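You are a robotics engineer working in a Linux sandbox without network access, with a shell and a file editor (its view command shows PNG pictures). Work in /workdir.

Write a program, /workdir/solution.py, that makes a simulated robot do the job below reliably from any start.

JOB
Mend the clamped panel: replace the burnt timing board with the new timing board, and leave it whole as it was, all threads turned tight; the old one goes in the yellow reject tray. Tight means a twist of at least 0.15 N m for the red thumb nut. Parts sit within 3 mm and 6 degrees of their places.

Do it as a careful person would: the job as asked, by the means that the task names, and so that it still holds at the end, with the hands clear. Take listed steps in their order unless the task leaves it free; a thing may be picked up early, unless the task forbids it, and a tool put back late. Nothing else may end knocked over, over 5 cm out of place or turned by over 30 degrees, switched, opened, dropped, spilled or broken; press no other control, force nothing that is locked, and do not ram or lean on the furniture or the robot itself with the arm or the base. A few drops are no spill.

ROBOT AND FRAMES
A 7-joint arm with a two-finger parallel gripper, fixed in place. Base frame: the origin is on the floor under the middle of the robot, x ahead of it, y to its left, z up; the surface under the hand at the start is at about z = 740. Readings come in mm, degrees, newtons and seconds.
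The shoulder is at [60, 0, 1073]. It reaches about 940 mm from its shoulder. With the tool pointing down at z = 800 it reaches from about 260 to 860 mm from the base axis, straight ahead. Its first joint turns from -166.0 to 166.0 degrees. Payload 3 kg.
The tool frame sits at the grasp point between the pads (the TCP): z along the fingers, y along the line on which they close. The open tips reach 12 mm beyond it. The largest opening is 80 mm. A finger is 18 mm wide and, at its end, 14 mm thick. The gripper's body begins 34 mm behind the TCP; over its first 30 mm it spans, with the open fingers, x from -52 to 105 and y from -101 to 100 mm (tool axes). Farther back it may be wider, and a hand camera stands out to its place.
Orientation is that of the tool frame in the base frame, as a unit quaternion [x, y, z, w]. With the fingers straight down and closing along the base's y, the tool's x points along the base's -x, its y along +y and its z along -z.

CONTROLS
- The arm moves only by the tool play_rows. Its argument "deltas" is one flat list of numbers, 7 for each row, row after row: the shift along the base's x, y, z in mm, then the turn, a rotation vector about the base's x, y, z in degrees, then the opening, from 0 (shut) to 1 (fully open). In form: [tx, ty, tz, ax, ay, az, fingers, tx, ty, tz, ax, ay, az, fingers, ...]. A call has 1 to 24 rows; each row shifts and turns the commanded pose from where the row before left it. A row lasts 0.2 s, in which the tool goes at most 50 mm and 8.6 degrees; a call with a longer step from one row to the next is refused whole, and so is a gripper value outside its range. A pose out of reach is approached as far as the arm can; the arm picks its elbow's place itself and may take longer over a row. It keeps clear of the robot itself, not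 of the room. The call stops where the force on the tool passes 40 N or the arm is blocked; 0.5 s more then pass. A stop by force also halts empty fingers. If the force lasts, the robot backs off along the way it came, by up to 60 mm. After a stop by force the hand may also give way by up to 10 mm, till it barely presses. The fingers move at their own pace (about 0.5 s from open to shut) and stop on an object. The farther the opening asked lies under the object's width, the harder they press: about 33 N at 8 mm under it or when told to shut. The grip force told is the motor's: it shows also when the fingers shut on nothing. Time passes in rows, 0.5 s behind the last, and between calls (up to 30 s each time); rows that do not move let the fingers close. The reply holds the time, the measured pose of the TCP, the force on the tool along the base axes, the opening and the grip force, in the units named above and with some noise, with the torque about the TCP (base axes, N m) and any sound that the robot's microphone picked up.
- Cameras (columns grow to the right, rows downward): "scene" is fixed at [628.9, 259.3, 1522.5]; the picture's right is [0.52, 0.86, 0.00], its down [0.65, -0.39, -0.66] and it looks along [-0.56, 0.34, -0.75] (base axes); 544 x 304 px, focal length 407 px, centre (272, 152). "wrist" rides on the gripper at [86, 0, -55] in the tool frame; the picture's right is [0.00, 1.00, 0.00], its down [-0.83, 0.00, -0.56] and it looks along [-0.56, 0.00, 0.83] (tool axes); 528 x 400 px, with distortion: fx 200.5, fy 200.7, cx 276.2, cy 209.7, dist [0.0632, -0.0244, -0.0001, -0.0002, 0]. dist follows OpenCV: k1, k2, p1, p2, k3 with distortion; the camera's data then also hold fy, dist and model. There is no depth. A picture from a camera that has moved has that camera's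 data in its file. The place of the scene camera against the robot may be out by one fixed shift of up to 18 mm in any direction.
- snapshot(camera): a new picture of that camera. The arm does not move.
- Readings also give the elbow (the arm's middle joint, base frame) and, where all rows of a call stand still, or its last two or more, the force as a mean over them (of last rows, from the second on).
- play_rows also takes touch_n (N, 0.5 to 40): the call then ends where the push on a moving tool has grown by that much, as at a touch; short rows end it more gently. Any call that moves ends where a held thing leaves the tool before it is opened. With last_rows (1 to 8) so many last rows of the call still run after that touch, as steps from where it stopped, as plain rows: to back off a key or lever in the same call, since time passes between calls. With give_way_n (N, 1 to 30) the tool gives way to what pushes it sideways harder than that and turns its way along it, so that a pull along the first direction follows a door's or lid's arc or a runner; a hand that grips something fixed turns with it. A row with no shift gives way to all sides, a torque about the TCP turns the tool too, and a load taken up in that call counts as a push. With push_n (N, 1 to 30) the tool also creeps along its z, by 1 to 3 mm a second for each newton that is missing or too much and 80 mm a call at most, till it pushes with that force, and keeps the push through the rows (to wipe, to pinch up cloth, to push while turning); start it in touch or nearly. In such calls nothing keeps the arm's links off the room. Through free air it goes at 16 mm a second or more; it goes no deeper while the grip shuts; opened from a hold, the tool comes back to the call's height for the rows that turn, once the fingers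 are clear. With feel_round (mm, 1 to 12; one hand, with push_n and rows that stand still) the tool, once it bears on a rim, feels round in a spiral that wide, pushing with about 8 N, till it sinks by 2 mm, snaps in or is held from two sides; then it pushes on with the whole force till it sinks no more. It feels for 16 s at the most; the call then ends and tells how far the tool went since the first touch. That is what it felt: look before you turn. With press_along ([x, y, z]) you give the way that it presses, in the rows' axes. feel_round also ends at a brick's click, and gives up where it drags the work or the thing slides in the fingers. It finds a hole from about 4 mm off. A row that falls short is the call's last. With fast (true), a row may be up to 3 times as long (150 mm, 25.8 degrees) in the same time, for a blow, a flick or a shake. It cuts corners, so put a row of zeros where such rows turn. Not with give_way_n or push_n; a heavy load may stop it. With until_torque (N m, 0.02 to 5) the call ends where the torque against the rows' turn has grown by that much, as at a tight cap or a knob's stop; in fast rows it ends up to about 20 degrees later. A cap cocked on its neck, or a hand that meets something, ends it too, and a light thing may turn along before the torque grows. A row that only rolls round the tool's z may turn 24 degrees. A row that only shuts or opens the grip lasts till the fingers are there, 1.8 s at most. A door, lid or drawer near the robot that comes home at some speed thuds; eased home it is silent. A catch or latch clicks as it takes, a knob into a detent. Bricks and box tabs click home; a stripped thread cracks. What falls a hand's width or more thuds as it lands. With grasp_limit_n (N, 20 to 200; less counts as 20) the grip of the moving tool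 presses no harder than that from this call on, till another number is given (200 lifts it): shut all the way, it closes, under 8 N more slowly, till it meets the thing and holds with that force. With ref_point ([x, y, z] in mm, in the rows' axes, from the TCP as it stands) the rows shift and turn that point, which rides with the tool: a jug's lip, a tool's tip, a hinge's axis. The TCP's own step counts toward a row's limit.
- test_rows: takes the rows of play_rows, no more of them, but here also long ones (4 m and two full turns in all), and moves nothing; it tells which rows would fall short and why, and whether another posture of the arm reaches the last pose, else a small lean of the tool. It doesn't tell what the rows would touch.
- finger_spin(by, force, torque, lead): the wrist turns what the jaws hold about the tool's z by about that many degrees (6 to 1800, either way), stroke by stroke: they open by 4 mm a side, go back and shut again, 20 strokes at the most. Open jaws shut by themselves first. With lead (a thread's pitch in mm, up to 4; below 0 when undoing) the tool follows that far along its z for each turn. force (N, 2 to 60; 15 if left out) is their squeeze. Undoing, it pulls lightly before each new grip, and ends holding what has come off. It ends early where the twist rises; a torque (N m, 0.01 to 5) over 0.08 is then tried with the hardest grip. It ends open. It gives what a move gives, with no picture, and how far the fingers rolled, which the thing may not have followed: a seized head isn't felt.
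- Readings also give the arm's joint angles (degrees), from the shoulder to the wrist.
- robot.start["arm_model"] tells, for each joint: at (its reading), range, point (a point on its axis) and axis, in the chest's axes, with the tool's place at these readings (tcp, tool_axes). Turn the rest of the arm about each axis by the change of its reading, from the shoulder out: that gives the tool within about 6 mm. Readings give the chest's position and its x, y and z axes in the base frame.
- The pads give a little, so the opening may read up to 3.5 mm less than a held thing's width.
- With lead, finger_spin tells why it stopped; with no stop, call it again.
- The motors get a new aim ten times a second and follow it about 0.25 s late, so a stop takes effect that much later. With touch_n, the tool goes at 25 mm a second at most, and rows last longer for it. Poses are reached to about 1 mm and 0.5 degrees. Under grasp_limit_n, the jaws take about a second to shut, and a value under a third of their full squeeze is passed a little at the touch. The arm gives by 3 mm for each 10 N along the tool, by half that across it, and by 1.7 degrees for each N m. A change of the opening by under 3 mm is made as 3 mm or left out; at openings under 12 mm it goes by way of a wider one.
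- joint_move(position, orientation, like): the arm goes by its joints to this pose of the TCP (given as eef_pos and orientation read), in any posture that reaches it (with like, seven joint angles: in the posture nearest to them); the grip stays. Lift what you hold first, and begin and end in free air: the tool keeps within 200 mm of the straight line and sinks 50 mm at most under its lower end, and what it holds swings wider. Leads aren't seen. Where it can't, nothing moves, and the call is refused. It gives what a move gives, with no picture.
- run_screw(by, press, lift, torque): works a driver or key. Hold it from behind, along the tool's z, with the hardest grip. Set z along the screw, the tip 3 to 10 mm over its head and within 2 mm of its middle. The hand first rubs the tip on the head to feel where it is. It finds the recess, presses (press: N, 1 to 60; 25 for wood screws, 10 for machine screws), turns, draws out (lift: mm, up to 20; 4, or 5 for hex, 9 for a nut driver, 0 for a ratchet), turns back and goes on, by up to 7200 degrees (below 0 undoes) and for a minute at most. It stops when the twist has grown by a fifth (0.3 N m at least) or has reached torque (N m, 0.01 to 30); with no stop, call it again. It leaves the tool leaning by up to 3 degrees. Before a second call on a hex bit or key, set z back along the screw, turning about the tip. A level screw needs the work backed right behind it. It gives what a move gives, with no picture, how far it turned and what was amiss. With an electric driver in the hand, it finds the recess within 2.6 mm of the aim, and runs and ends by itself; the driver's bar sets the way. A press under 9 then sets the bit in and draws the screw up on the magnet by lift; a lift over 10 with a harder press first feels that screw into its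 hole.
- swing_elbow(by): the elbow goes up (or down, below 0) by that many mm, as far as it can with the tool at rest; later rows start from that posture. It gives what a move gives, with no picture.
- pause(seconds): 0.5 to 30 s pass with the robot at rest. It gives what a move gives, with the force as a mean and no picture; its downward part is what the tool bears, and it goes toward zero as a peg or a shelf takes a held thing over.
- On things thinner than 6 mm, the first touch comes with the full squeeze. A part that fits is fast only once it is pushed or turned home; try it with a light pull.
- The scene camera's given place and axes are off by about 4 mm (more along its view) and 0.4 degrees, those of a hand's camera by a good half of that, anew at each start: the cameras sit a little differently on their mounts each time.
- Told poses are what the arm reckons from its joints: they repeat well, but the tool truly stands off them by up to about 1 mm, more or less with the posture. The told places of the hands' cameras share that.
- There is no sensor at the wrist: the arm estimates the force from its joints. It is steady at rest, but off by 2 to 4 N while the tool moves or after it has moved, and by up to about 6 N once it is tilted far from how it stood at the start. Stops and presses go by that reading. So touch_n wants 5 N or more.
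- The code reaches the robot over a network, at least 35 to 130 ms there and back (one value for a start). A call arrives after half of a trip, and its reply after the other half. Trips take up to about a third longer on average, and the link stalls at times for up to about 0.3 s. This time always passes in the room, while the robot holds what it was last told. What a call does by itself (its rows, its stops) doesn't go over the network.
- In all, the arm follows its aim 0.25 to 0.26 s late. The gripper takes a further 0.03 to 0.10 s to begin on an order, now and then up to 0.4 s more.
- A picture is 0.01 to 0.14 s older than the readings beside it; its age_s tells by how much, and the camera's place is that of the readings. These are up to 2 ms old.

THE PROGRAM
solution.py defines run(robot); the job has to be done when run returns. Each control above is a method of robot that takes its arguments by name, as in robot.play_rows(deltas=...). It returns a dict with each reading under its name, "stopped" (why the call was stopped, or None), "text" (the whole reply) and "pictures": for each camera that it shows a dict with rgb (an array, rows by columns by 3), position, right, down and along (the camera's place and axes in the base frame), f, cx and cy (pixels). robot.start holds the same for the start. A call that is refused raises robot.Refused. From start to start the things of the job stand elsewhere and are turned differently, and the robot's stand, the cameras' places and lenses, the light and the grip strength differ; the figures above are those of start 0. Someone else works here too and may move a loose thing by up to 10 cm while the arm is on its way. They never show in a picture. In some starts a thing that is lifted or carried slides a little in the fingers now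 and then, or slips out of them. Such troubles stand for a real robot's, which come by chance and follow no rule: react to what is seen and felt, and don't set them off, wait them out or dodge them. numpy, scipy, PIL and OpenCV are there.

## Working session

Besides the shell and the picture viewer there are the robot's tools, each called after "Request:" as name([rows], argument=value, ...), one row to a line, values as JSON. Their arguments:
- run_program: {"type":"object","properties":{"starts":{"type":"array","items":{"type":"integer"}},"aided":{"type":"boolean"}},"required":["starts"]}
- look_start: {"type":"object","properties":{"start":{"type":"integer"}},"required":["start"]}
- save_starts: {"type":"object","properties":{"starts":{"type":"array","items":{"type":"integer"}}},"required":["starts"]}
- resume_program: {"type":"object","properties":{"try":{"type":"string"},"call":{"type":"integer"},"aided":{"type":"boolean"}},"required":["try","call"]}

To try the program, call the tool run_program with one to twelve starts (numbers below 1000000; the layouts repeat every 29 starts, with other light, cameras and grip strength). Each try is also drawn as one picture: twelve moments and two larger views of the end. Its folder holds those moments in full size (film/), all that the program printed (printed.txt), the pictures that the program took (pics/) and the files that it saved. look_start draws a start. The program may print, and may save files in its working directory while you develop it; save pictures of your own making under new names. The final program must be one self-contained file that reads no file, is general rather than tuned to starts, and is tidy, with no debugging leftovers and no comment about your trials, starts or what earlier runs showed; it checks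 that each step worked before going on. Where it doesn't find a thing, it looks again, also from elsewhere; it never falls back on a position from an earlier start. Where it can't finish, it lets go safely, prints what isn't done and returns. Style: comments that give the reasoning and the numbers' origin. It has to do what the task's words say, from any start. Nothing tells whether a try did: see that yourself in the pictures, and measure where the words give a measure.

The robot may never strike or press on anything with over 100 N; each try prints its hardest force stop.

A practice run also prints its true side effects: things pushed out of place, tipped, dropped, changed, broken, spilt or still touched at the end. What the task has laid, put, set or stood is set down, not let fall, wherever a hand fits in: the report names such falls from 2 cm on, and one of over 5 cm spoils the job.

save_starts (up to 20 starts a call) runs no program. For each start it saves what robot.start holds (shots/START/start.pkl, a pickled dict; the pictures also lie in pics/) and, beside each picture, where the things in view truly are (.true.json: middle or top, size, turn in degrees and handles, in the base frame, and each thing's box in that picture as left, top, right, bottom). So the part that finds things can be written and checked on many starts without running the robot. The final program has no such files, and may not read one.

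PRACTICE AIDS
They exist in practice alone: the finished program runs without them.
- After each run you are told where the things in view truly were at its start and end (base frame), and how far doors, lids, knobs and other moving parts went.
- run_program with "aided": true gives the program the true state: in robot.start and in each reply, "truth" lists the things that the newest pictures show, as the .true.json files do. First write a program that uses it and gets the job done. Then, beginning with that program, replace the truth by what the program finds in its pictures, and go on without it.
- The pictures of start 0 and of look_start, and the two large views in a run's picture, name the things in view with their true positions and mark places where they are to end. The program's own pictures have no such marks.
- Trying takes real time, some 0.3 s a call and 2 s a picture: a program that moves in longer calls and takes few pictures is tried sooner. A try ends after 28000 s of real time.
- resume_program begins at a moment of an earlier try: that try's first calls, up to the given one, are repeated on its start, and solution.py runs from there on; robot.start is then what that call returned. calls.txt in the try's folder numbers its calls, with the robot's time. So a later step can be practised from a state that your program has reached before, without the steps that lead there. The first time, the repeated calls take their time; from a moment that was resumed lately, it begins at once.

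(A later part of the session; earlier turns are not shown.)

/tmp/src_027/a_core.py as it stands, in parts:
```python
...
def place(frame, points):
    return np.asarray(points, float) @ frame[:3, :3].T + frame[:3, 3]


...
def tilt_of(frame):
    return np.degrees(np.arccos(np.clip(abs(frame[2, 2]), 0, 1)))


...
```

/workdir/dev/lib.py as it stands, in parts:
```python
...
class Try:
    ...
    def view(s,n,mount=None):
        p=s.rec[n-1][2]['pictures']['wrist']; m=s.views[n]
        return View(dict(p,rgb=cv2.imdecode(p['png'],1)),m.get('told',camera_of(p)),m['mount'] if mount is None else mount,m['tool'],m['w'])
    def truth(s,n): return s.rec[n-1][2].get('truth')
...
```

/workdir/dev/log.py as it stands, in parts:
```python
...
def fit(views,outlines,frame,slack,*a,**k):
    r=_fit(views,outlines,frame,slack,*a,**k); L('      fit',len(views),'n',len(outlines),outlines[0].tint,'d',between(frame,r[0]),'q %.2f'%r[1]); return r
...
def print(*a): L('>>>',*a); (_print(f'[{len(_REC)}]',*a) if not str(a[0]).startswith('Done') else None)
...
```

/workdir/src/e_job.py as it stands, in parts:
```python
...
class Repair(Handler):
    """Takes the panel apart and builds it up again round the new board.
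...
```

Request:
run_program(starts=[58,59,60,61,62,63,65,66,67,68], aided=true)

```text
start 58: the program ran to its end; ended at 908 s after 592 calls; force stops 0; side effects: none; picture: runs/034_start58/film.png
truly, at the start (base frame, mm): new timing board middle [318.0, 466.0, 761.0], turned -12.0 degrees; shield cover middle [80.0, 591.0, 789.0], turned 0.0 degrees; red thumb nut middle [33.0, 613.0, 797.0], turned 0.0 degrees; red thumb nut middle [127.0, 613.0, 797.0], turned 0.0 degrees; yellow reject tray top [320.0, 633.0, 744.0], turned 180.0 degrees; clear lens middle [-182.0, 668.0, 755.0], turned 180.0 degrees; clear lens middle [-138.0, 668.0, 755.0], turned 180.0 degrees; clear lens middle [-226.0, 668.0, 755.0], turned 180.0 degrees; clear lens middle [-182.0, 713.0, 755.0], turned 180.0 degrees; clear lens middle [-138.0, 713.0, 755.0], turned 180.0 degrees; clear lens middle [-226.0, 713.0, 755.0], turned 180.0 degrees; push rivet middle [-182.0, 758.0, 751.0], turned 180.0 degrees; push rivet middle [-138.0, 758.0, 751.0], turned 180.0 degrees; push rivet middle [-226.0, 758.0, 751.0], turned 180.0 degrees; pink parts mat middle [-182.0, 758.0, 745.0], turned 0.0 degrees
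truly, at the end (base frame, mm): shield cover middle [80.0, 591.0, 789.0], turned 0.0 degrees; red thumb nut middle [33.0, 613.0, 797.0], turned 111.0 degrees; red thumb nut middle [127.0, 613.0, 797.0], turned 63.0 degrees; burnt timing board middle [319.0, 636.0, 747.0], turned 89.0 degrees; yellow reject tray top [321.0, 633.0, 744.0], turned 180.0 degrees; timing board leaflet middle [155.0, 863.0, 873.0], turned 2.0 degrees; yellow reject tray middle [321.0, 633.0, 751.0], turned 0.0 degrees; board rest middle [318.0, 466.0, 749.0], turned -12.0 degrees; clear lens middle [-138.0, 668.0, 755.0], turned 180.0 degrees; clear lens middle [-138.0, 713.0, 755.0], turned 180.0 degrees; push rivet middle [-138.0, 758.0, 751.0], turned 180.0 degrees; clear lens middle [-182.0, 668.0, 755.0], turned 180.0 degrees; corner guide middle [-138.0, 803.0, 760.0], turned 0.0 degrees; clear lens middle [-182.0, 713.0, 755.0], turned 180.0 degrees; push rivet middle [-182.0, 758.0, 751.0], turned 180.0 degrees; pink parts mat middle [-182.0, 758.0, 745.0], turned 0.0 degrees
truly, parts that move: small brown carton left wall turns from 90 (shut) to 0 (open) degrees: 2 at the start, 2 to 2 on the way, 2 at the end; small brown carton left top flap turns from 90 (shut) to 0 (open) degrees: 0 at the start, 0 to 0 on the way, 0 at the end; small brown carton left bottom flap turns from 90 (shut) to 0 (open) degrees: 0 at the start, 0 to 0 on the way, 0 at the end; small brown carton front bottom flap turns from 90 (shut) to 0 (open) degrees: 0 at the start, 0 to 0 on the way, 0 at the end; small brown carton front top flap turns from 90 (shut) to 0 (open) degrees: 0 at the start, 0 to 0 on the way, 0 at the end
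[166] While trying to take off the left thumb nut: it slipped out of the fingers.
[232] While trying to take off the left cable link: it slipped out of the fingers.
[267] While trying to lay the burnt board in the reject tray: it slipped out of the fingers.
[306] While trying to fit the new timing board: it slipped out of the fingers.
[438] While trying to tighten the left thumb nut: it slipped out of the fingers.
end

start 59: the program ran to its end; ended at 239 s after 164 calls; force stops 0; side effects: none; picture: runs/034_start59/film.png
truly, at the start (base frame, mm): new timing board middle [563.0, 180.0, 761.0], turned -70.0 degrees; shield cover middle [439.0, 468.0, 789.0], turned -45.0 degrees; red thumb nut middle [421.0, 516.0, 797.0], turned -45.0 degrees; red thumb nut middle [488.0, 450.0, 797.0], turned -45.0 degrees; yellow reject tray top [639.0, 327.0, 744.0], turned 135.0 degrees
truly, at the end (base frame, mm): new timing board middle [563.0, 180.0, 761.0], turned -70.0 degrees; shield cover middle [439.0, 468.0, 789.0], turned -45.0 degrees; amber cable link middle [405.0, 476.0, 780.0], turned -45.0 degrees; amber cable link middle [448.0, 433.0, 780.0], turned -45.0 degrees; red thumb nut middle [347.0, 393.0, 747.0], turned -45.0 degrees; yellow reject tray top [639.0, 327.0, 744.0], turned 135.0 degrees; yellow reject tray middle [639.0, 327.0, 751.0], turned -45.0 degrees; board rest middle [563.0, 180.0, 749.0], turned -70.0 degrees; timing board leaflet middle [697.0, 566.0, 873.0], turned -46.0 degrees; pink parts mat middle [372.0, 771.0, 745.0], turned -45.0 degrees; corner guide middle [435.0, 771.0, 760.0], turned -45.0 degrees; corner guide middle [467.0, 803.0, 760.0], turned -45.0 degrees; corner guide middle [436.0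, 834.0, 760.0], turned -45.0 degrees
truly, parts that move: small brown carton left bottom flap turns from 90 (shut) to 0 (open) degrees: 0 at the start, 0 to 0 on the way, 0 at the end; small brown carton left wall turns from 90 (shut) to 0 (open) degrees: 2 at the start, 2 to 2 on the way, 2 at the end; small brown carton left top flap turns from 90 (shut) to 0 (open) degrees: 0 at the start, 0 to 0 on the way, 0 at the end; small brown carton front top flap turns from 90 (shut) to 0 (open) degrees: 0 at the start, 0 to 0 on the way, 0 at the end; small brown carton front bottom flap turns from 90 (shut) to 0 (open) degrees: 0 at the start, 0 to 0 on the way, 0 at the end
[93] While trying to take off the right thumb nut: it slipped out of the fingers.
[107] While trying to take off the right thumb nut: the fingers came down on something.
[118] While trying to take off the right thumb nut: the fingers came down on something.
[129] While trying to take off the right thumb nut: the fingers came down on something.
[141] While trying to take off the right thumb nut: the fingers came down on something.
[151] While trying to take off the right thumb nut: the fingers came down on something.
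[162] While trying to take off the right thumb nut: the fingers came down on something.
[164] Stopped: it went wrong seven times. Not done: take off the right thumb nut; take off the left thumb nut; take off the shield cover; take off the right cable link; take off the left cable link; lay the burnt board in the reject tray; fit the new timing board; plug in the left cable link; plug in the right cable link; put the shield cover on; tighten the left thumb nut; tighten the right thumb nut.
end

start 60: the program ran to its end; ended at 870 s after 559 calls; force stops 0; side effects: none; picture: runs/034_start60/film.png
truly, at the start (base frame, mm): new timing board middle [647.0, 212.0, 761.0], turned -13.0 degrees; shield cover middle [546.0, 503.0, 789.0], turned -45.0 degrees; red thumb nut middle [528.0, 552.0, 797.0], turned -45.0 degrees; red thumb nut middle [594.0, 485.0, 797.0], turned -45.0 degrees; yellow reject tray top [745.0, 363.0, 744.0], turned 135.0 degrees; clear lens middle [445.0, 711.0, 755.0], turned 135.0 degrees; clear lens middle [414.0, 742.0, 755.0], turned 135.0 degrees
truly, at the end (base frame, mm): shield cover middle [545.0, 504.0, 789.0], turned -45.0 degrees; red thumb nut middle [528.0, 552.0, 797.0], turned -13.0 degrees; red thumb nut middle [594.0, 485.0, 797.0], turned 9.0 degrees; burnt timing board middle [744.0, 364.0, 747.0], turned 45.0 degrees; yellow reject tray top [745.0, 363.0, 744.0], turned 135.0 degrees; timing board leaflet middle [800.0, 599.0, 873.0], turned -49.0 degrees; yellow reject tray middle [745.0, 363.0, 751.0], turned -45.0 degrees; clear lens middle [477.0, 743.0, 755.0], turned 135.0 degrees; board rest middle [647.0, 212.0, 749.0], turned -13.0 degrees; push rivet middle [509.0,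 775.0, 751.0], turned 135.0 degrees; corner guide middle [541.0, 807.0, 760.0], turned -45.0 degrees; push rivet middle [478.0, 806.0, 751.0], turned 135.0 degrees; pink parts mat middle [478.0, 806.0, 745.0], turned -45.0 degrees; corner guide middle [573.0, 839.0, 760.0], turned -45.0 degrees; diffuser post middle [510.0, 838.0, 760.0], turned 135.0 degrees; push rivet middle [447.0, 837.0, 751.0], turned 135.0 degrees
truly, parts that move: small brown carton left bottom flap turns from 90 (shut) to 0 (open) degrees: 0 at the start, 0 to 0 on the way, 0 at the end; small brown carton left wall turns from 90 (shut) to 0 (open) degrees: 2 at the start, 2 to 2 on the way, 2 at the end; small brown carton left top flap turns from 90 (shut) to 0 (open) degrees: 0 at the start, 0 to 0 on the way, 0 at the end; small brown carton front bottom flap turns from 90 (shut) to 0 (open) degrees: 0 at the start, 0 to 0 on the way, 0 at the end; small brown carton front top flap turns from 90 (shut) to 0 (open) degrees: 0 at the start, 0 to 0 on the way, 0 at the end; small brown carton back bottom flap turns from 90 (shut) to 0 (open) degrees: 0 at the start, 0 to 0 on the way, 0 at the end; small brown carton back wall turns from 90 (shut) to 0 (open) degrees: 178 at the start, 178 to 178 on the way, 178 at the end
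[250] While trying to fit the new timing board: it slipped out of the fingers.
[305] While trying to plug in the right cable link: the right cable link has slid in the fingers.
[344] While trying to put the shield cover on: it slipped out of the fingers.
[379] While trying to tighten the left thumb nut: it slipped out of the fingers.
end

start 61: the program ran to its end; ended at 668 s after 468 calls; force stops 2, the hardest at 40 N; side effects: none; picture: runs/034_start61/film.png
truly, at the start (base frame, mm): new timing board middle [364.0, 433.0, 761.0], turned 0.0 degrees; shield cover middle [180.0, 591.0, 789.0], turned 0.0 degrees; red thumb nut middle [133.0, 613.0, 797.0], turned 0.0 degrees; red thumb nut middle [227.0, 613.0, 797.0], turned 0.0 degrees; yellow reject tray top [420.0, 633.0, 744.0], turned 180.0 degrees; board rest middle [364.0, 433.0, 749.0], turned 0.0 degrees; small brown carton left bottom flap middle [630.0, 443.0, 748.0], turned to 0.0 degrees (shut 90.0, open 0.0)
truly, at the end (base frame, mm): new timing board middle [180.0, 602.0, 775.0], turned 0.0 degrees; shield cover middle [107.0, 420.0, 755.0], turned 0.0 degrees; amber cable link middle [150.0, 573.0, 780.0], turned 0.0 degrees; amber cable link middle [204.0, 467.0, 744.0], turned 0.0 degrees; red thumb nut middle [81.0, 485.0, 747.0], turned 66.0 degrees; red thumb nut middle [147.0, 487.0, 747.0], turned -38.0 degrees; clear lens middle [-38.0, 668.0, 755.0], turned 180.0 degrees; clear lens middle [-82.0, 668.0, 755.0], turned 180.0 degrees; clear lens middle [-38.0, 713.0, 755.0], turned 180.0 degrees; clear lens middle [-126.0, 668.0, 755.0], turned 180.0 degrees; clear lens middle [-82.0, 713.0, 755.0], turned 180.0 degrees; push rivet middle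 [-38.0, 758.0, 751.0], turned 180.0 degrees; clear lens middle [-126.0, 713.0, 755.0], turned 180.0 degrees; push rivet middle [-82.0, 758.0, 751.0], turned 180.0 degrees; pink parts mat middle [-82.0, 758.0, 745.0], turned 0.0 degrees; corner guide middle [-38.0, 803.0, 760.0], turned 0.0 degrees
truly, parts that move: small brown carton left bottom flap turns from 90 (shut) to 0 (open) degrees: 0 at the start, 0 to 0 on the way, 0 at the end; small brown carton left wall turns from 90 (shut) to 0 (open) degrees: 2 at the start, 2 to 2 on the way, 2 at the end; small brown carton left top flap turns from 90 (shut) to 0 (open) degrees: 0 at the start, 0 to 0 on the way, 0 at the end; small brown carton front bottom flap turns from 90 (shut) to 0 (open) degrees: 0 at the start, 0 to 0 on the way, 0 at the end; small brown carton front top flap turns from 90 (shut) to 0 (open) degrees: 0 at the start, 0 to 0 on the way, 0 at the end
[170] While trying to take off the left thumb nut: it slipped out of the fingers.
[219] While trying to take off the right cable link: it slipped out of the fingers.
[268] While trying to lay the burnt board in the reject tray: it slipped out of the fingers.
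[326] While trying to plug in the left cable link: it slipped out of the fingers.
[364] While trying to plug in the right cable link: it slipped out of the fingers.
[379] While trying to plug in the right cable link: it slipped out of the fingers.
[402] While trying to plug in the right cable link: the part is stuck.
[413] While trying to plug in the right cable link: it slipped out of the fingers.
[427] While trying to plug in the right cable link: it slipped out of the fingers.
[451] While trying to plug in the right cable link: the part is stuck.
[466] While trying to plug in the right cable link: the part is stuck.
[468] Stopped: it went wrong seven times. Not done: plug in the right cable link; put the shield cover on; tighten the left thumb nut; tighten the right thumb nut.
end

start 62: the program ran to its end; ended at 322 s after 192 calls; force stops 0; side effects: none; picture: runs/034_start62/film.png
truly, at the start (base frame, mm): new timing board middle [175.0, 417.0, 761.0], turned -18.0 degrees; shield cover middle [30.0, 591.0, 789.0], turned 0.0 degrees; amber cable link middle [0.0, 573.0, 780.0], turned 0.0 degrees; amber cable link middle [60.0, 573.0, 780.0], turned 0.0 degrees; red thumb nut middle [-17.0, 613.0, 797.0], turned 0.0 degrees; red thumb nut middle [77.0, 613.0, 797.0], turned 0.0 degrees; yellow reject tray top [270.0, 633.0, 744.0], turned -180.0 degrees; board rest middle [175.0, 417.0, 749.0], turned -18.0 degrees; clear lens middle [-188.0, 668.0, 755.0], turned -180.0 degrees
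truly, at the end (base frame, mm): new timing board middle [175.0, 417.0, 761.0], turned -18.0 degrees; shield cover middle [-39.0, 447.0, 760.0], turned 5.0 degrees; amber cable link middle [0.0, 573.0, 780.0], turned 0.0 degrees; amber cable link middle [60.0, 573.0, 780.0], turned 0.0 degrees; red thumb nut middle [-72.0, 489.0, 747.0], turned -23.0 degrees; red thumb nut middle [-7.0, 488.0, 748.0], turned -35.0 degrees; burnt timing board middle [30.0, 603.0, 775.0], turned 0.0 degrees; yellow reject tray top [270.0, 633.0, 744.0], turned -180.0 degrees; board rest middle [175.0, 417.0, 749.0], turned -18.0 degrees; clear lens middle [-188.0, 668.0, 755.0], turned -180.0 degrees; yellow reject tray middle [270.0, 633.0, 751.0], turned 0.0 degrees; clear lens middle [-188.0, 713.0, 755.0], turned -180.0 degrees; clear lens middle [-232.0, 668.0, 755.0], turned -180.0 degrees; clear lens middle [-232.0, 713.0, 755.0], turned -180.0 degrees; push rivet middle [-188.0, 758.0, 751.0], turned -180.0 degrees; timing board leaflet middle [122.0, 874.0, 873.0], turned -13.0 degrees
truly, parts that move: small brown carton left bottom flap turns from 90 (shut) to 0 (open) degrees: 0 at the start, 0 to 0 on the way, 0 at the end; small brown carton left wall turns from 90 (shut) to 0 (open) degrees: 2 at the start, 2 to 2 on the way, 2 at the end; small brown carton left top flap turns from 90 (shut) to 0 (open) degrees: 0 at the start, 0 to 0 on the way, 0 at the end; small brown carton front bottom flap turns from 90 (shut) to 0 (open) degrees: 0 at the start, 0 to 0 on the way, 0 at the end; small brown carton front top flap turns from 90 (shut) to 0 (open) degrees: 0 at the start, 0 to 0 on the way, 0 at the end
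[183] While trying to take off the shield cover: it slipped out of the fingers.
[192] Stopped: there is no room to lay the shield cover down. Not done: take off the shield cover; take off the right cable link; take off the left cable link; lay the burnt board in the reject tray; fit the new timing board; plug in the left cable link; plug in the right cable link; put the shield cover on; tighten the left thumb nut; tighten the right thumb nut.
end

start 63: the program ran to its end; ended at 325 s after 197 calls; force stops 0; side effects: none; picture: runs/034_start63/film.png
truly, at the start (base frame, mm): new timing board middle [361.0, 222.0, 761.0], turned -41.0 degrees; shield cover middle [404.0, 432.0, 789.0], turned -45.0 degrees; amber cable link middle [370.0, 441.0, 780.0], turned -45.0 degrees; amber cable link middle [412.0, 398.0, 780.0], turned -45.0 degrees; red thumb nut middle [386.0, 481.0, 797.0], turned -45.0 degrees; red thumb nut middle [453.0, 414.0, 797.0], turned -45.0 degrees; yellow reject tray top [603.0, 292.0, 744.0], turned 135.0 degrees; board rest middle [361.0, 222.0, 749.0], turned -41.0 degrees; small brown carton left bottom flap middle [617.0, 9.0, 748.0], turned to 0.0 degrees (shut 90.0, open 0.0); small brown carton front bottom flap middle [639.0, -18.0, 742.0], turned to 0.0 degrees (shut 90.0, open 0.0); small brown carton left wall middle [674.0, 66.0, 748.0], turned to 2.0 degrees (shut 90.0, open 0.0); small brown carton middle [699.0, 41.0, 742.0], turned -45.0 degrees; yellow reject tray middle [603.0, 292.0, 751.0], turned -45.0 degrees; small brown carton left top flap middle [730.0, 122.0, 748.0], turned to 0.0 degrees (shut 90.0, open 0.0); small brown carton front top flap middle [758.0, 100.0, 742.0],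 turned to 0.0 degrees (shut 90.0, open 0.0); timing board box middle [794.0, 207.0, 754.0], turned -42.0 degrees
truly, at the end (base frame, mm): new timing board middle [361.0, 222.0, 761.0], turned -41.0 degrees; shield cover middle [323.0, 381.0, 768.0], turned -52.0 degrees; amber cable link middle [370.0, 441.0, 780.0], turned -45.0 degrees; amber cable link middle [412.0, 398.0, 780.0], turned -45.0 degrees; red thumb nut middle [259.0, 432.0, 747.0], turned -83.0 degrees; burnt timing board middle [412.0, 441.0, 775.0], turned -45.0 degrees; yellow reject tray top [603.0, 292.0, 744.0], turned 135.0 degrees; board rest middle [361.0, 222.0, 749.0], turned -41.0 degrees; clear lens middle [304.0, 641.0, 755.0], turned 135.0 degrees; yellow reject tray middle [603.0, 292.0, 751.0], turned -45.0 degrees; clear lens middle [336.0, 672.0, 755.0], turned 135.0 degrees; clear lens middle [273.0, 672.0, 755.0], turned 135.0 degrees; clear lens middle [305.0, 704.0, 755.0], turned 135.0 degrees; timing board leaflet middle [694.0, 507.0, 873.0], turned -45.0 degrees; push rivet middle [368.0, 704.0, 751.0], turned 135.0 degrees; clear lens middle [242.0, 703.0, 755.0], turned 135.0 degrees
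truly, parts that move: small brown carton left bottom flap turns from 90 (shut) to 0 (open) degrees: 0 at the start, 0 to 0 on the way, 0 at the end; small brown carton front bottom flap turns from 90 (shut) to 0 (open) degrees: 0 at the start, 0 to 0 on the way, 0 at the end; small brown carton left wall turns from 90 (shut) to 0 (open) degrees: 2 at the start, 2 to 2 on the way, 2 at the end; small brown carton left top flap turns from 90 (shut) to 0 (open) degrees: 0 at the start, 0 to 0 on the way, 0 at the end; small brown carton front top flap turns from 90 (shut) to 0 (open) degrees: 0 at the start, 0 to 0 on the way, 0 at the end
[188] While trying to take off the shield cover: it slipped out of the fingers.
[197] Stopped: there is no room to lay the shield cover down. Not done: take off the shield cover; take off the right cable link; take off the left cable link; lay the burnt board in the reject tray; fit the new timing board; plug in the left cable link; plug in the right cable link; put the shield cover on; tighten the left thumb nut; tighten the right thumb nut.
end

start 65: the program ran to its end; ended at 569 s after 375 calls; force stops 0; side effects: none; picture: runs/034_start65/film.png
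truly, at the start (base frame, mm): new timing board middle [271.0, 523.0, 761.0], turned 31.0 degrees; shield cover middle [30.0, 641.0, 789.0], turned 0.0 degrees; red thumb nut middle [-17.0, 663.0, 797.0], turned 0.0 degrees; red thumb nut middle [77.0, 663.0, 797.0], turned 0.0 degrees; yellow reject tray top [270.0, 683.0, 744.0], turned -180.0 degrees
truly, at the end (base frame, mm): 
truly, parts that move: small brown carton left bottom flap turns from 90 (shut) to 0 (open) degrees: 0 at the start, 0 to 0 on the way, 0 at the end; small brown carton left wall turns from 90 (shut) to 0 (open) degrees: 2 at the start, 2 to 2 on the way, 2 at the end; small brown carton left top flap turns from 90 (shut) to 0 (open) degrees: 0 at the start, 0 to 0 on the way, 0 at the end; small brown carton front top flap turns from 90 (shut) to 0 (open) degrees: 0 at the start, 0 to 0 on the way, 0 at the end; small brown carton front bottom flap turns from 90 (shut) to 0 (open) degrees: 0 at the start, 0 to 0 on the way, 0 at the end
[225] While trying to take off the left cable link: it slipped out of the fingers.
[242] While trying to lay the burnt board in the reject tray: it slipped out of the fingers.
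[280] While trying to fit the new timing board: it slipped out of the fingers.
[320] While trying to plug in the left cable link: the fingers came down on something.
[329] While trying to plug in the left cable link: the fingers came down on something.
[337] While trying to plug in the left cable link: the fingers came down on something.
[347] While trying to plug in the left cable link: the fingers came down on something.
[355] While trying to plug in the left cable link: the fingers came down on something.
[364] While trying to plug in the left cable link: the fingers came down on something.
[372] While trying to plug in the left cable link: the fingers came down on something.
[374] Stopped: it went wrong seven times. Not done: plug in the left cable link; plug in the right cable link; put the shield cover on; tighten the left thumb nut; tighten the right thumb nut.
end

start 66: the program ran to its end; ended at 319 s after 197 calls; force stops 0; side effects: none; picture: runs/034_start66/film.png
truly, at the start (base frame, mm): new timing board middle [299.0, 550.0, 761.0], turned 2.0 degrees; shield cover middle [30.0, 641.0, 789.0], turned 0.0 degrees; amber cable link middle [0.0, 623.0, 780.0], turned 0.0 degrees; amber cable link middle [60.0, 623.0, 780.0], turned 0.0 degrees; red thumb nut middle [-17.0, 663.0, 797.0], turned 0.0 degrees; red thumb nut middle [77.0, 663.0, 797.0], turned 0.0 degrees; yellow reject tray top [270.0, 683.0, 744.0], turned 180.0 degrees; clear lens middle [-188.0, 718.0, 755.0], turned 180.0 degrees; clear lens middle [-232.0, 718.0, 755.0], turned 180.0 degrees; clear lens middle [-276.0, 718.0, 755.0], turned 180.0 degrees; clear lens middle [-188.0, 763.0, 755.0], turned 180.0 degrees; clear lens middle [-232.0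, 763.0, 755.0], turned 180.0 degrees
truly, at the end (base frame, mm): new timing board middle [299.0, 550.0, 761.0], turned 2.0 degrees; shield cover middle [30.0, 641.0, 788.0], turned 0.0 degrees; red thumb nut middle [-46.0, 585.0, 772.0], turned -4.0 degrees; red thumb nut middle [-5.0, 533.0, 747.0], turned 21.0 degrees; yellow reject tray top [270.0, 683.0, 744.0], turned 180.0 degrees; clear lens middle [-188.0, 718.0, 755.0], turned 180.0 degrees; clear lens middle [-232.0, 718.0, 755.0], turned 180.0 degrees; clear lens middle [-188.0, 763.0, 755.0], turned 180.0 degrees; clear lens middle [-276.0, 718.0, 755.0], turned 180.0 degrees; clear lens middle [-232.0, 763.0, 755.0], turned 180.0 degrees; push rivet middle [-188.0, 808.0, 751.0], turned 180.0 degrees; clear lens middle [-276.0, 763.0, 755.0], turned 180.0 degrees; push rivet middle [-232.0, 808.0, 751.0], turned 180.0 degrees
truly, parts that move: small brown carton left bottom flap turns from 90 (shut) to 0 (open) degrees: 0 at the start, 0 to 0 on the way, 0 at the end; small brown carton left wall turns from 90 (shut) to 0 (open) degrees: 2 at the start, 2 to 2 on the way, 2 at the end; small brown carton left top flap turns from 90 (shut) to 0 (open) degrees: 0 at the start, 0 to 0 on the way, 0 at the end; small brown carton front bottom flap turns from 90 (shut) to 0 (open) degrees: 0 at the start, 0 to 0 on the way, 0 at the end; small brown carton front top flap turns from 90 (shut) to 0 (open) degrees: 0 at the start, 0 to 0 on the way, 0 at the end
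[95] While trying to take off the right thumb nut: it slipped out of the fingers.
[186] While trying to take off the left thumb nut: it slipped out of the fingers.
[197] Stopped: the left thumb nut wasn't found. Not done: take off the left thumb nut; take off the shield cover; take off the right cable link; take off the left cable link; lay the burnt board in the reject tray; fit the new timing board; plug in the left cable link; plug in the right cable link; put the shield cover on; tighten the left thumb nut; tighten the right thumb nut.
end

start 67: the program ran to its end; ended at 817 s after 527 calls; force stops 0; side effects: none; picture: runs/034_start67/film.png
truly, at the start (base frame, mm): new timing board middle [399.0, 568.0, 761.0], turned 20.0 degrees; shield cover middle [130.0, 691.0, 789.0], turned 0.0 degrees; amber cable link middle [160.0, 673.0, 780.0], turned 0.0 degrees; red thumb nut middle [83.0, 713.0, 797.0], turned 0.0 degrees; red thumb nut middle [177.0, 713.0, 797.0], turned 0.0 degrees; yellow reject tray top [370.0, 733.0, 744.0], turned -180.0 degrees; board rest middle [399.0, 568.0, 749.0], turned 20.0 degrees
truly, at the end (base frame, mm): shield cover middle [129.0, 691.0, 789.0], turned 0.0 degrees; amber cable link middle [160.0, 673.0, 780.0], turned 0.0 degrees; red thumb nut middle [83.0, 713.0, 797.0], turned 91.0 degrees; red thumb nut middle [177.0, 713.0, 797.0], turned 123.0 degrees; burnt timing board middle [369.0, 731.0, 747.0], turned 89.0 degrees; yellow reject tray top [370.0, 733.0, 744.0], turned -180.0 degrees; yellow reject tray middle [370.0, 733.0, 751.0], turned 0.0 degrees; timing board leaflet middle [253.0, 1007.0, 873.0], turned -13.0 degrees; clear lens middle [-88.0, 768.0, 755.0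], turned -180.0 degrees; board rest middle [399.0, 568.0, 749.0], turned 20.0 degrees; clear lens middle [-88.0, 813.0, 755.0], turned -180.0 degrees; push rivet middle [-88.0, 858.0, 751.0], turned -180.0 degrees; corner guide middle [-88.0, 903.0, 760.0], turned 0.0 degrees; clear lens middle [-132.0, 813.0, 755.0], turned -180.0 degrees; push rivet middle [-132.0, 858.0, 751.0], turned -180.0 degrees; pink parts mat middle [-132.0, 858.0, 745.0], turned 0.0 degrees
truly, parts that move: small brown carton left bottom flap turns from 90 (shut) to 0 (open) degrees: 0 at the start, 0 to 0 on the way, 0 at the end; small brown carton left wall turns from 90 (shut) to 0 (open) degrees: 2 at the start, 2 to 2 on the way, 2 at the end; small brown carton left top flap turns from 90 (shut) to 0 (open) degrees: 0 at the start, 0 to 0 on the way, 0 at the end; small brown carton front top flap turns from 90 (shut) to 0 (open) degrees: 0 at the start, 0 to 0 on the way, 0 at the end; small brown carton front bottom flap turns from 90 (shut) to 0 (open) degrees: 0 at the start, 0 to 0 on the way, 0 at the end
[180] While trying to take off the shield cover: it slipped out of the fingers.
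[284] While trying to plug in the left cable link: it slipped out of the fingers.
[360] While trying to tighten the left thumb nut: it slipped out of the fingers.
[446] While trying to tighten the right thumb nut: it slipped out of the fingers.
end

start 68: the program ran to its end; ended at 305 s after 187 calls; force stops 0; side effects: none; picture: runs/034_start68/film.png
truly, at the start (base frame, mm): new timing board middle [339.0, 569.0, 761.0], turned -14.0 degrees; shield cover middle [130.0, 691.0, 789.0], turned 0.0 degrees; amber cable link middle [100.0, 673.0, 780.0], turned 0.0 degrees; amber cable link middle [160.0, 673.0, 780.0], turned 0.0 degrees; red thumb nut middle [83.0, 713.0, 797.0], turned 0.0 degrees; red thumb nut middle [177.0, 713.0, 797.0], turned 0.0 degrees; yellow reject tray top [370.0, 733.0, 744.0], turned -180.0 degrees
truly, at the end (base frame, mm): new timing board middle [339.0, 569.0, 761.0], turned -14.0 degrees; shield cover middle [129.0, 691.0, 788.0], turned 0.0 degrees; red thumb nut middle [51.0, 548.0, 752.0], turned -75.0 degrees; red thumb nut middle [95.0, 587.0, 747.0], turned -33.0 degrees; yellow reject tray top [370.0, 733.0, 744.0], turned -180.0 degrees; clear lens middle [-88.0, 768.0, 755.0], turned -180.0 degrees; clear lens middle [-132.0, 768.0, 755.0], turned -180.0 degrees; clear lens middle [-88.0, 813.0, 755.0], turned -180.0 degrees; clear lens middle [-132.0, 813.0, 755.0], turned -180.0 degrees; clear lens middle [-176.0, 768.0, 755.0], turned -180.0 degrees; push rivet middle [-88.0, 858.0, 751.0], turned -180.0 degrees; board rest middle [339.0, 569.0, 749.0], turned -14.0 degrees
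truly, parts that move: small brown carton left bottom flap turns from 90 (shut) to 0 (open) degrees: 0 at the start, 0 to 0 on the way, 0 at the end; small brown carton left wall turns from 90 (shut) to 0 (open) degrees: 2 at the start, 2 to 2 on the way, 2 at the end; small brown carton left top flap turns from 90 (shut) to 0 (open) degrees: 0 at the start, 0 to 0 on the way, 0 at the end; small brown carton front bottom flap turns from 90 (shut) to 0 (open) degrees: 0 at the start, 0 to 0 on the way, 0 at the end; small brown carton front top flap turns from 90 (shut) to 0 (open) degrees: 0 at the start, 0 to 0 on the way, 0 at the end
[175] While trying to take off the left thumb nut: it slipped out of the fingers.
[186] Stopped: the left thumb nut wasn't found. Not done: take off the left thumb nut; take off the shield cover; take off the right cable link; take off the left cable link; lay the burnt board in the reject tray; fit the new timing board; plug in the left cable link; plug in the right cable link; put the shield cover on; tighten the left thumb nut; tighten the right thumb nut.
end
```

```bash
cd /workdir && W=190 dev/sum 034 | grep -v "^\[[0-9]*\] .*slipped out" | awk '!s[substr($0,7,60)]++' | head -80
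```

```text
== 034_start58
[171] located left thumb nut [-79.8 -74.3 20. 83.6 11.5]  true yaw 14.0 tilt 0
[237] located left cable link [-13.3 -52.8 32.3 -2.7 4.8]  true yaw -3.0 tilt 7
[272] located burnt timing board [119.4 28.1 21.8 61.9 1.7]  true yaw 62.0 tilt 2
[311] located new timing board [140.7 -119.2 9.4 20.0 9.9]  true yaw 20.0 tilt 9
[443] located left thumb nut [-99.7 -121.8 -1.0 23.9 5.9]  true yaw 18.0 tilt 0
== 034_start59
[98] located right thumb nut [-12.4 -138.7 -7.7 82.8 15.1]  true yaw -45.0 tilt 180
[107] take off the right thumb nut: the fingers came down on something.
[112] located right thumb nut [-12.4 -138.8 -7.4 83.6 16.3]  true yaw -45.0 tilt 180
[123] located right thumb nut [-12.7 -138.4 -7.8 83.1 14.9]  true yaw -45.0 tilt 180
[134] located right thumb nut [-12.0 -138. -7.9 83.7 14.7]  true yaw -45.0 tilt 180
[146] located right thumb nut [-12.8 -138.5 -8.0 84.1 15.0]  true yaw -45.0 tilt 180
[156] located right thumb nut [-13.0 -138.5 -7.6 85.0 14.5]  true yaw -45.0 tilt 180
[162] TRUTH [('board', [291.0, -139.0, 20.0], 0), ('cover', [0.0, -21.0, 49.0], 0), (' link', [-30.0, -39.0, 40.0], 0), (' link', [31.0, -39.0, 40.0], 0), ('b nut', [-46.0, 1.0, 57.0], 0), (
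[164] Stopped: it went wrong seven times. 
== 034_start60
[255] located new timing board [275.4 -145.3 7.3 31.2 1.7]  true yaw -14.0 tilt 0
[305] plug in the right cable link: the right cable link has slid in the fingers.
[314] located right cable link [18.2 -165.2 0.3 0.1 0.0]  true yaw -45.0 tilt 0
[349] located shield cover [-72.4 -169.7 0.0 -0.1 1.2]  true yaw -45.0 tilt 3
[384] located left thumb nut [-99.7 -124.6 0.5 79.7 4.9]  true yaw -100.0 tilt 0
== 034_start61
[175] located left thumb nut [-55.5 -20.9 47.8 72.9 11.3]  true yaw 66.0 tilt 3
[224] located right cable link [30.0 -39.4 37.1 0.0 0.1]  true yaw 0.0 tilt 0
[275] located burnt timing board [150.6 24.6 21.0 59.8 0.8]  true yaw 60.0 tilt 2
[331] located left cable link [58.4 -165.2 0.0 0.4 0.2]  true yaw 0.0 tilt 0
[369] located right cable link [28.2 -39.9 31.2 -0.4 0.1]  true yaw 0.0 tilt 0
[386] located right cable link [27.5 -40.4 29.9 -0.4 0.0]  true yaw 0.0 tilt 0
[402] plug in the right cable link: the part is stuck.
[405] located right cable link [26.6 -40.1 28.8 -0.7 0.4]  true yaw 0.0 tilt 0
[418] located right cable link [27.6 -40.0 30.3 -0.2 0.0]  true yaw 0.0 tilt 0
[436] located right cable link [-128.5 -85.7 19.5 -90.7 15.3]  true yaw 0.0 tilt 0
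[454] located right cable link [-127.8 -85.6 17.7 -89.7 14.6]  true yaw 0.0 tilt 0
[466] TRUTH [('board', [-0.0, -11.0, 35.0], 0), ('cover', [-74.0, -192.0, 14.0], 3), ('b nut', [-100.0, -127.0, 6.0], 0), ('b nut', [-34.0, -125.0, 6.0], 0)]
== 034_start62
[188] located shield cover [-71.3 -141.9 8.2 4.9 9.3]  true yaw 5.0 tilt 10
[190] TRUTH [('board', [144.0, -196.0, 21.0], 0), ('cover', [-70.0, -166.0, 20.0], 10), (' link', [-30.0, -40.0, 40.0], 0), (' link', [30.0, -40.0, 40.0], 0), ('b nut', [-102.0, -123.0, 7.0]
[192] Stopped: there is no room to lay the shield cover down. 
== 034_start63
[193] located shield cover [-18.1 -89.4 20.7 -7.0 20.5]  true yaw -52.0 tilt 19
[195] TRUTH [('board', [117.0, -201.0, 21.0], 0), ('cover', [-22.0, -115.0, 27.0], 19), (' link', [-31.0, -40.0, 39.0], 0), (' link', [29.0, -40.0, 40.0], 0), ('b nut', [-103.0, -124.0, 6.0]
== 034_start65
[230] located left cable link [17.5 -169.7 -0.0 3.5 0.2]  true yaw 4.0 tilt 0
[247] located burnt timing board [0.1 1.0 31.6 0.1 0.8]  true yaw 0.0 tilt 0
[285] located new timing board [165.9 -95.9 17.9 24.2 30.1]  true yaw 24.0 tilt 31
[320] plug in the left cable link: the fingers came down on something.
[323] located left cable link [17.5 -169.5 -0.1 2.5 0.4]  true yaw 2.0 tilt 0
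[332] located left cable link [17.4 -169.4 -0.2 2.8 1.0] 
[340] located left cable link [17.0 -169.3 -0.4 2.4 0.7 ] 
[350] located left cable link [17.4 -169.6 -0.4 2.4 0.6]  true yaw 2.0 tilt 0
[358] located left cable link [17.2 -169.3 -0.3 2.6 1.6] 
[367] located left cable link [16.8 -169.3 -0.7 2.5 1.6]  true yaw 2.0 tilt 0
[372] TRUTH [('board', [1.0, -9.0, 35.0], 0), ('cover', [-74.0, -192.0, 15.0], 3), (' link', [14.0, -130.0, 4.0], 180), (' link', [18.0, -170.0, 4.0], 0), ('b nut', [-99.0, -126.0, 7.0], 0),
== 034_start66
[100] located right thumb nut [7.0 -59.7 50.7 93.5 1.9 ]  true yaw 28.0 tilt 0
[195] TRUTH [('board', [268.0, -115.0, 20.0], 0), ('cover', [-0.0, -22.0, 47.0], 3), (' link', [-30.0, -40.0, 39.0], 0), (' link', [30.0, -40.0, 39.0], 0), ('b nut', [-76.0, -78.0, 31.0], 90
[197] Stopped: the left thumb nut wasn't found. 
== 034_start67
[185] located shield cover [-9.6 -13.5 41.8 -0.1 13.0]  true yaw 0.0 tilt 13
[289] located left cable link [-30.0 -39.1 36.4 -0.5 0.0]  true yaw -1.0 tilt 0
[365] located left thumb nut [-78.1 -80.8 20.4 73.8 2.7]  true yaw 6.0 tilt 0
[451] located right thumb nut [11.1 -57.6 48.8 107.7 1.6]  true yaw 36.0 tilt 0
== 034_start68
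[184] TRUTH [('board', [209.0, -146.0, 23.0], 0), ('cover', [0.0, -22.0, 50.0], 3), (' link', [-29.0, -39.0, 42.0], 0), (' link', [31.0, -40.0, 42.0], 0), ('b nut', [-79.0, -164.0, 14.0], 90
```

```bash
cd /workdir && W=175 dev/lg 034_start61 "Done: plug in the left" | grep -v settled | sed -n 6,22p; cat > dev/picks.py <<'EOF'
exec(open('/workdir/dev/lib.py').read())
import re,types
from collections import defaultdict
def key(n): return {'nut':'red thumb nut','link':'amber cable link','cover':'shield cover'}.get(n.split()[-1],n)
def picks(pattern):
    for d in sorted(glob.glob(f'/workdir/runs/{pattern}/log.txt')):
        name=d.split('/')[-2]; t=Try(name); P={p.name:p for p in Repair(types.SimpleNamespace(start=t.start)).parts}
        lines=open(d).read().split('\n')
        for i,l in enumerate(lines):
            m=re.match(r'\[(\d+) \d+s\] located (.*?) \[',l)
            if not m or not any(' fit 2 ' in x for x in lines[i+1:i+4]): continue
            n=int(m[1]); n2=min(k for k in t.views if k>n); p=P[m[2]]; fr=t.views[n2]['parts'][p.name]
            T=[x for x in (t.truth(n2) or [])+(t.truth(n) or []) if key(p.name) in x['name'] and 'centre' in x]
            if not T: continue
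            x=min(T,key=lambda x:np.linalg.norm(fr[:3,3]-x['centre']))
            if x.get('tilt',0)>60: continue
            yield name,n,p,t.view(n),t.view(n2),fr,x
MID={'nut':(0,0,7),'link':(0,0,4.5),'cover':(0,-22,16),'board':(0,-11.2,3)}
if __name__=='__main__':
    R=defaultdict(list)
    for name,n,p,a,b,fr,x in list(picks('028_*'))+list(picks('034_*')):
        k=p.name.split()[-1]; row=[]
        for sl,re_ in (((2,2,1,3,3,2),(4,2.5)),((4,4,4,3,3,2),(7,4,2.5)),((6,6,6,5,5,3),(9,6,4,2.5))):
            f=fit([a,b],p.outlines,fr,sl,re_)[0]; row.append(np.r_[place(f,MID[k])-x['centre'],tilt_of(f)-x.get('tilt',0)])
        R[k].append(row)
        if abs(row[0][2])>2.2 or abs(row[1][2])>2.2: print(name,n,p.name,*[r.round(1) for r in row])
    for k,v in R.items(): v=np.array(v); print(k,len(v),*['| mean %s sd %s'%(v[:,i].mean(0).round(1),v[:,i].std(0).round(1)) for i in range(3)])
EOF
python dev/picks.py
```

```text
[364 540s] . {} p [208.7, 537.2, 798.5] F [0.0, -2.7, -2.9] Tz 0.01 w 0.0 injected drop [] 
[364 540s] >>> While trying to plug in the right cable link: it slipped out of the fingers.
[369 549s] located right cable link [28.23 -39.98 31.27 -0.44 0.11] | est-true [58.65 -0.22 -3.84] true yaw 0.0 tilt 0
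[371 551s] located right cable link [27.56 -40.29 30.64 -0.28 0.11] | est-true [57.98 -0.53 -4.47] true yaw 0.0 tilt 0
[376 556s] feel short 0.7 p [206.9 573.4 786.6] F [-0.5, -1.3, -0.6]
[378 562s] holds right cable link g 0 w 29.9 in [0.9 0. 16.2] sight [0.9 0. 16.2 0. 0. ] TRUE in hand [-57. -1. 6.4] yaw 0 tilt 0
[379 564s] . {'touch_n': 14} p [206.6, 572.6, 787.7] F [-1.8, 0.3, 0.5] Tz -0.08 w 0.0  3: the force on the tool changed by as much as was aske [] 
[379 564s] >>> While trying to plug in the right cable link: it slipped out of the fingers.
[386 572s] located right cable link [27.51 -40.47 29.99 -0.48 0.02] | est-true [57.93 -0.71 -5.12] true yaw 0.0 tilt 0
[388 573s] located right cable link [26.84 -40.05 28.83 -0.33 0.05] | est-true [57.26 -0.29 -6.28] true yaw 0.0 tilt 0
[394 580s] feel short 2.3 p [207.3 573.7 786.5] F [-1.6, 0.6, 3.9]
[396 586s] holds right cable link g 0 w 30.1 in [-0.4 0. 17.7] sight [-0.4 0. 17.7 0. 0. ] TRUE in hand [-57.2 -1.2 6.3] yaw 0 tilt 0
[397 587s] . {'touch_n': 14} p [207.2, 571.7, 786.7] F [-1.3, -5.3, 0.6] Tz -0.08 w 30.1  4: the force on the tool changed by as much as was aske [] 
[398 588s] . {'touch_n': 14} p [207.2, 571.7, 786.7] F [-1.7, -8.1, -2.5] Tz -0.07 w 30.1  3: the force on the tool changed by as much as was aske [] 
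[399 590s] . {'touch_n': 14} p [207.2, 571.7, 786.7] F [-1.1, -9.6, -1.7] Tz -0.06 w 30.1  3: the force on the tool changed by as much as was aske [] 
[400 591s] . {'touch_n': 14} p [207.2, 571.7, 786.8] F [-1.1, -9.3, -1.5] Tz -0.13 w 30.1  3: the force on the tool changed by as much as was aske [] 
[402 593s] >>> While trying to plug in the right cable link: the part is stuck.
034_start61 371 right cable link [57.7 -0.6 -5.1  3.1] [57.7 -0.6 -5.2  3.1] [64.8 -3.   8.5  6.3]
034_start61 388 right cable link [56.9 -0.5 -6.8  1.8] [57.  -0.4 -6.7  1.2] [64.8 -2.8  7.   2.4]
034_start61 405 right cable link [56.9 -0.4 -6.5  1. ] [56.9 -0.4 -6.5  0.9] [64.9 -2.5  7.4  0.8]
034_start61 420 right cable link [57.4 -0.3 -5.5  2.4] [57.4 -0.3 -5.6  2.6] [58.1 -0.5 -4.3  6.7]
034_start61 438 right cable link [-96.1 -46.4 -17.   14.9] [-96.  -46.4 -17.3  14.6] [-95.9 -46.3 -17.4  14.4]
034_start61 454 right cable link [-96.2 -46.3 -17.1  14.9] [-96.2 -46.4 -17.1  14.8] [-96.2 -46.3 -17.   14.8]
cover 37 | mean [ 0.1 -0.2  0.7 -0.7] sd [0.7 0.4 0.5 0.4] | mean [ 0.1 -0.2  0.7 -0.7] sd [0.7 0.4 0.5 0.4] | mean [ 0.1 -0.2  0.8 -0.7] sd [0.7 0.4 0.5 0.4]
link 82 | mean [ 0.3 -1.  -0.6  1.9] sd [19.6  7.2  2.9  2.2] | mean [ 0.2 -1.  -0.9  2.5] sd [19.6  7.2  2.9  2.3] | mean [ 0.5 -1.1 -0.4  2.8] sd [20.5  7.2  3.1  2.4]
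board 41 | mean [ 0.1 -1.1  0.   0.8] sd [0.6 0.6 0.4 0.7] | mean [ 0.1 -1.1  0.   0.8] sd [0.6 0.6 0.4 0.7] | mean [ 0.1 -1.1  0.   0.8] sd [0.6 0.6 0.4 0.7]
nut 37 | mean [0.2 0.3 0.5 1.3] sd [0.8 0.4 0.4 0.8] | mean [0.2 0.4 0.4 1.4] sd [0.8 0.4 0.5 1. ] | mean [0.2 0.4 0.4 1.7] sd [0.8 0.5 0.5 1.4]
```

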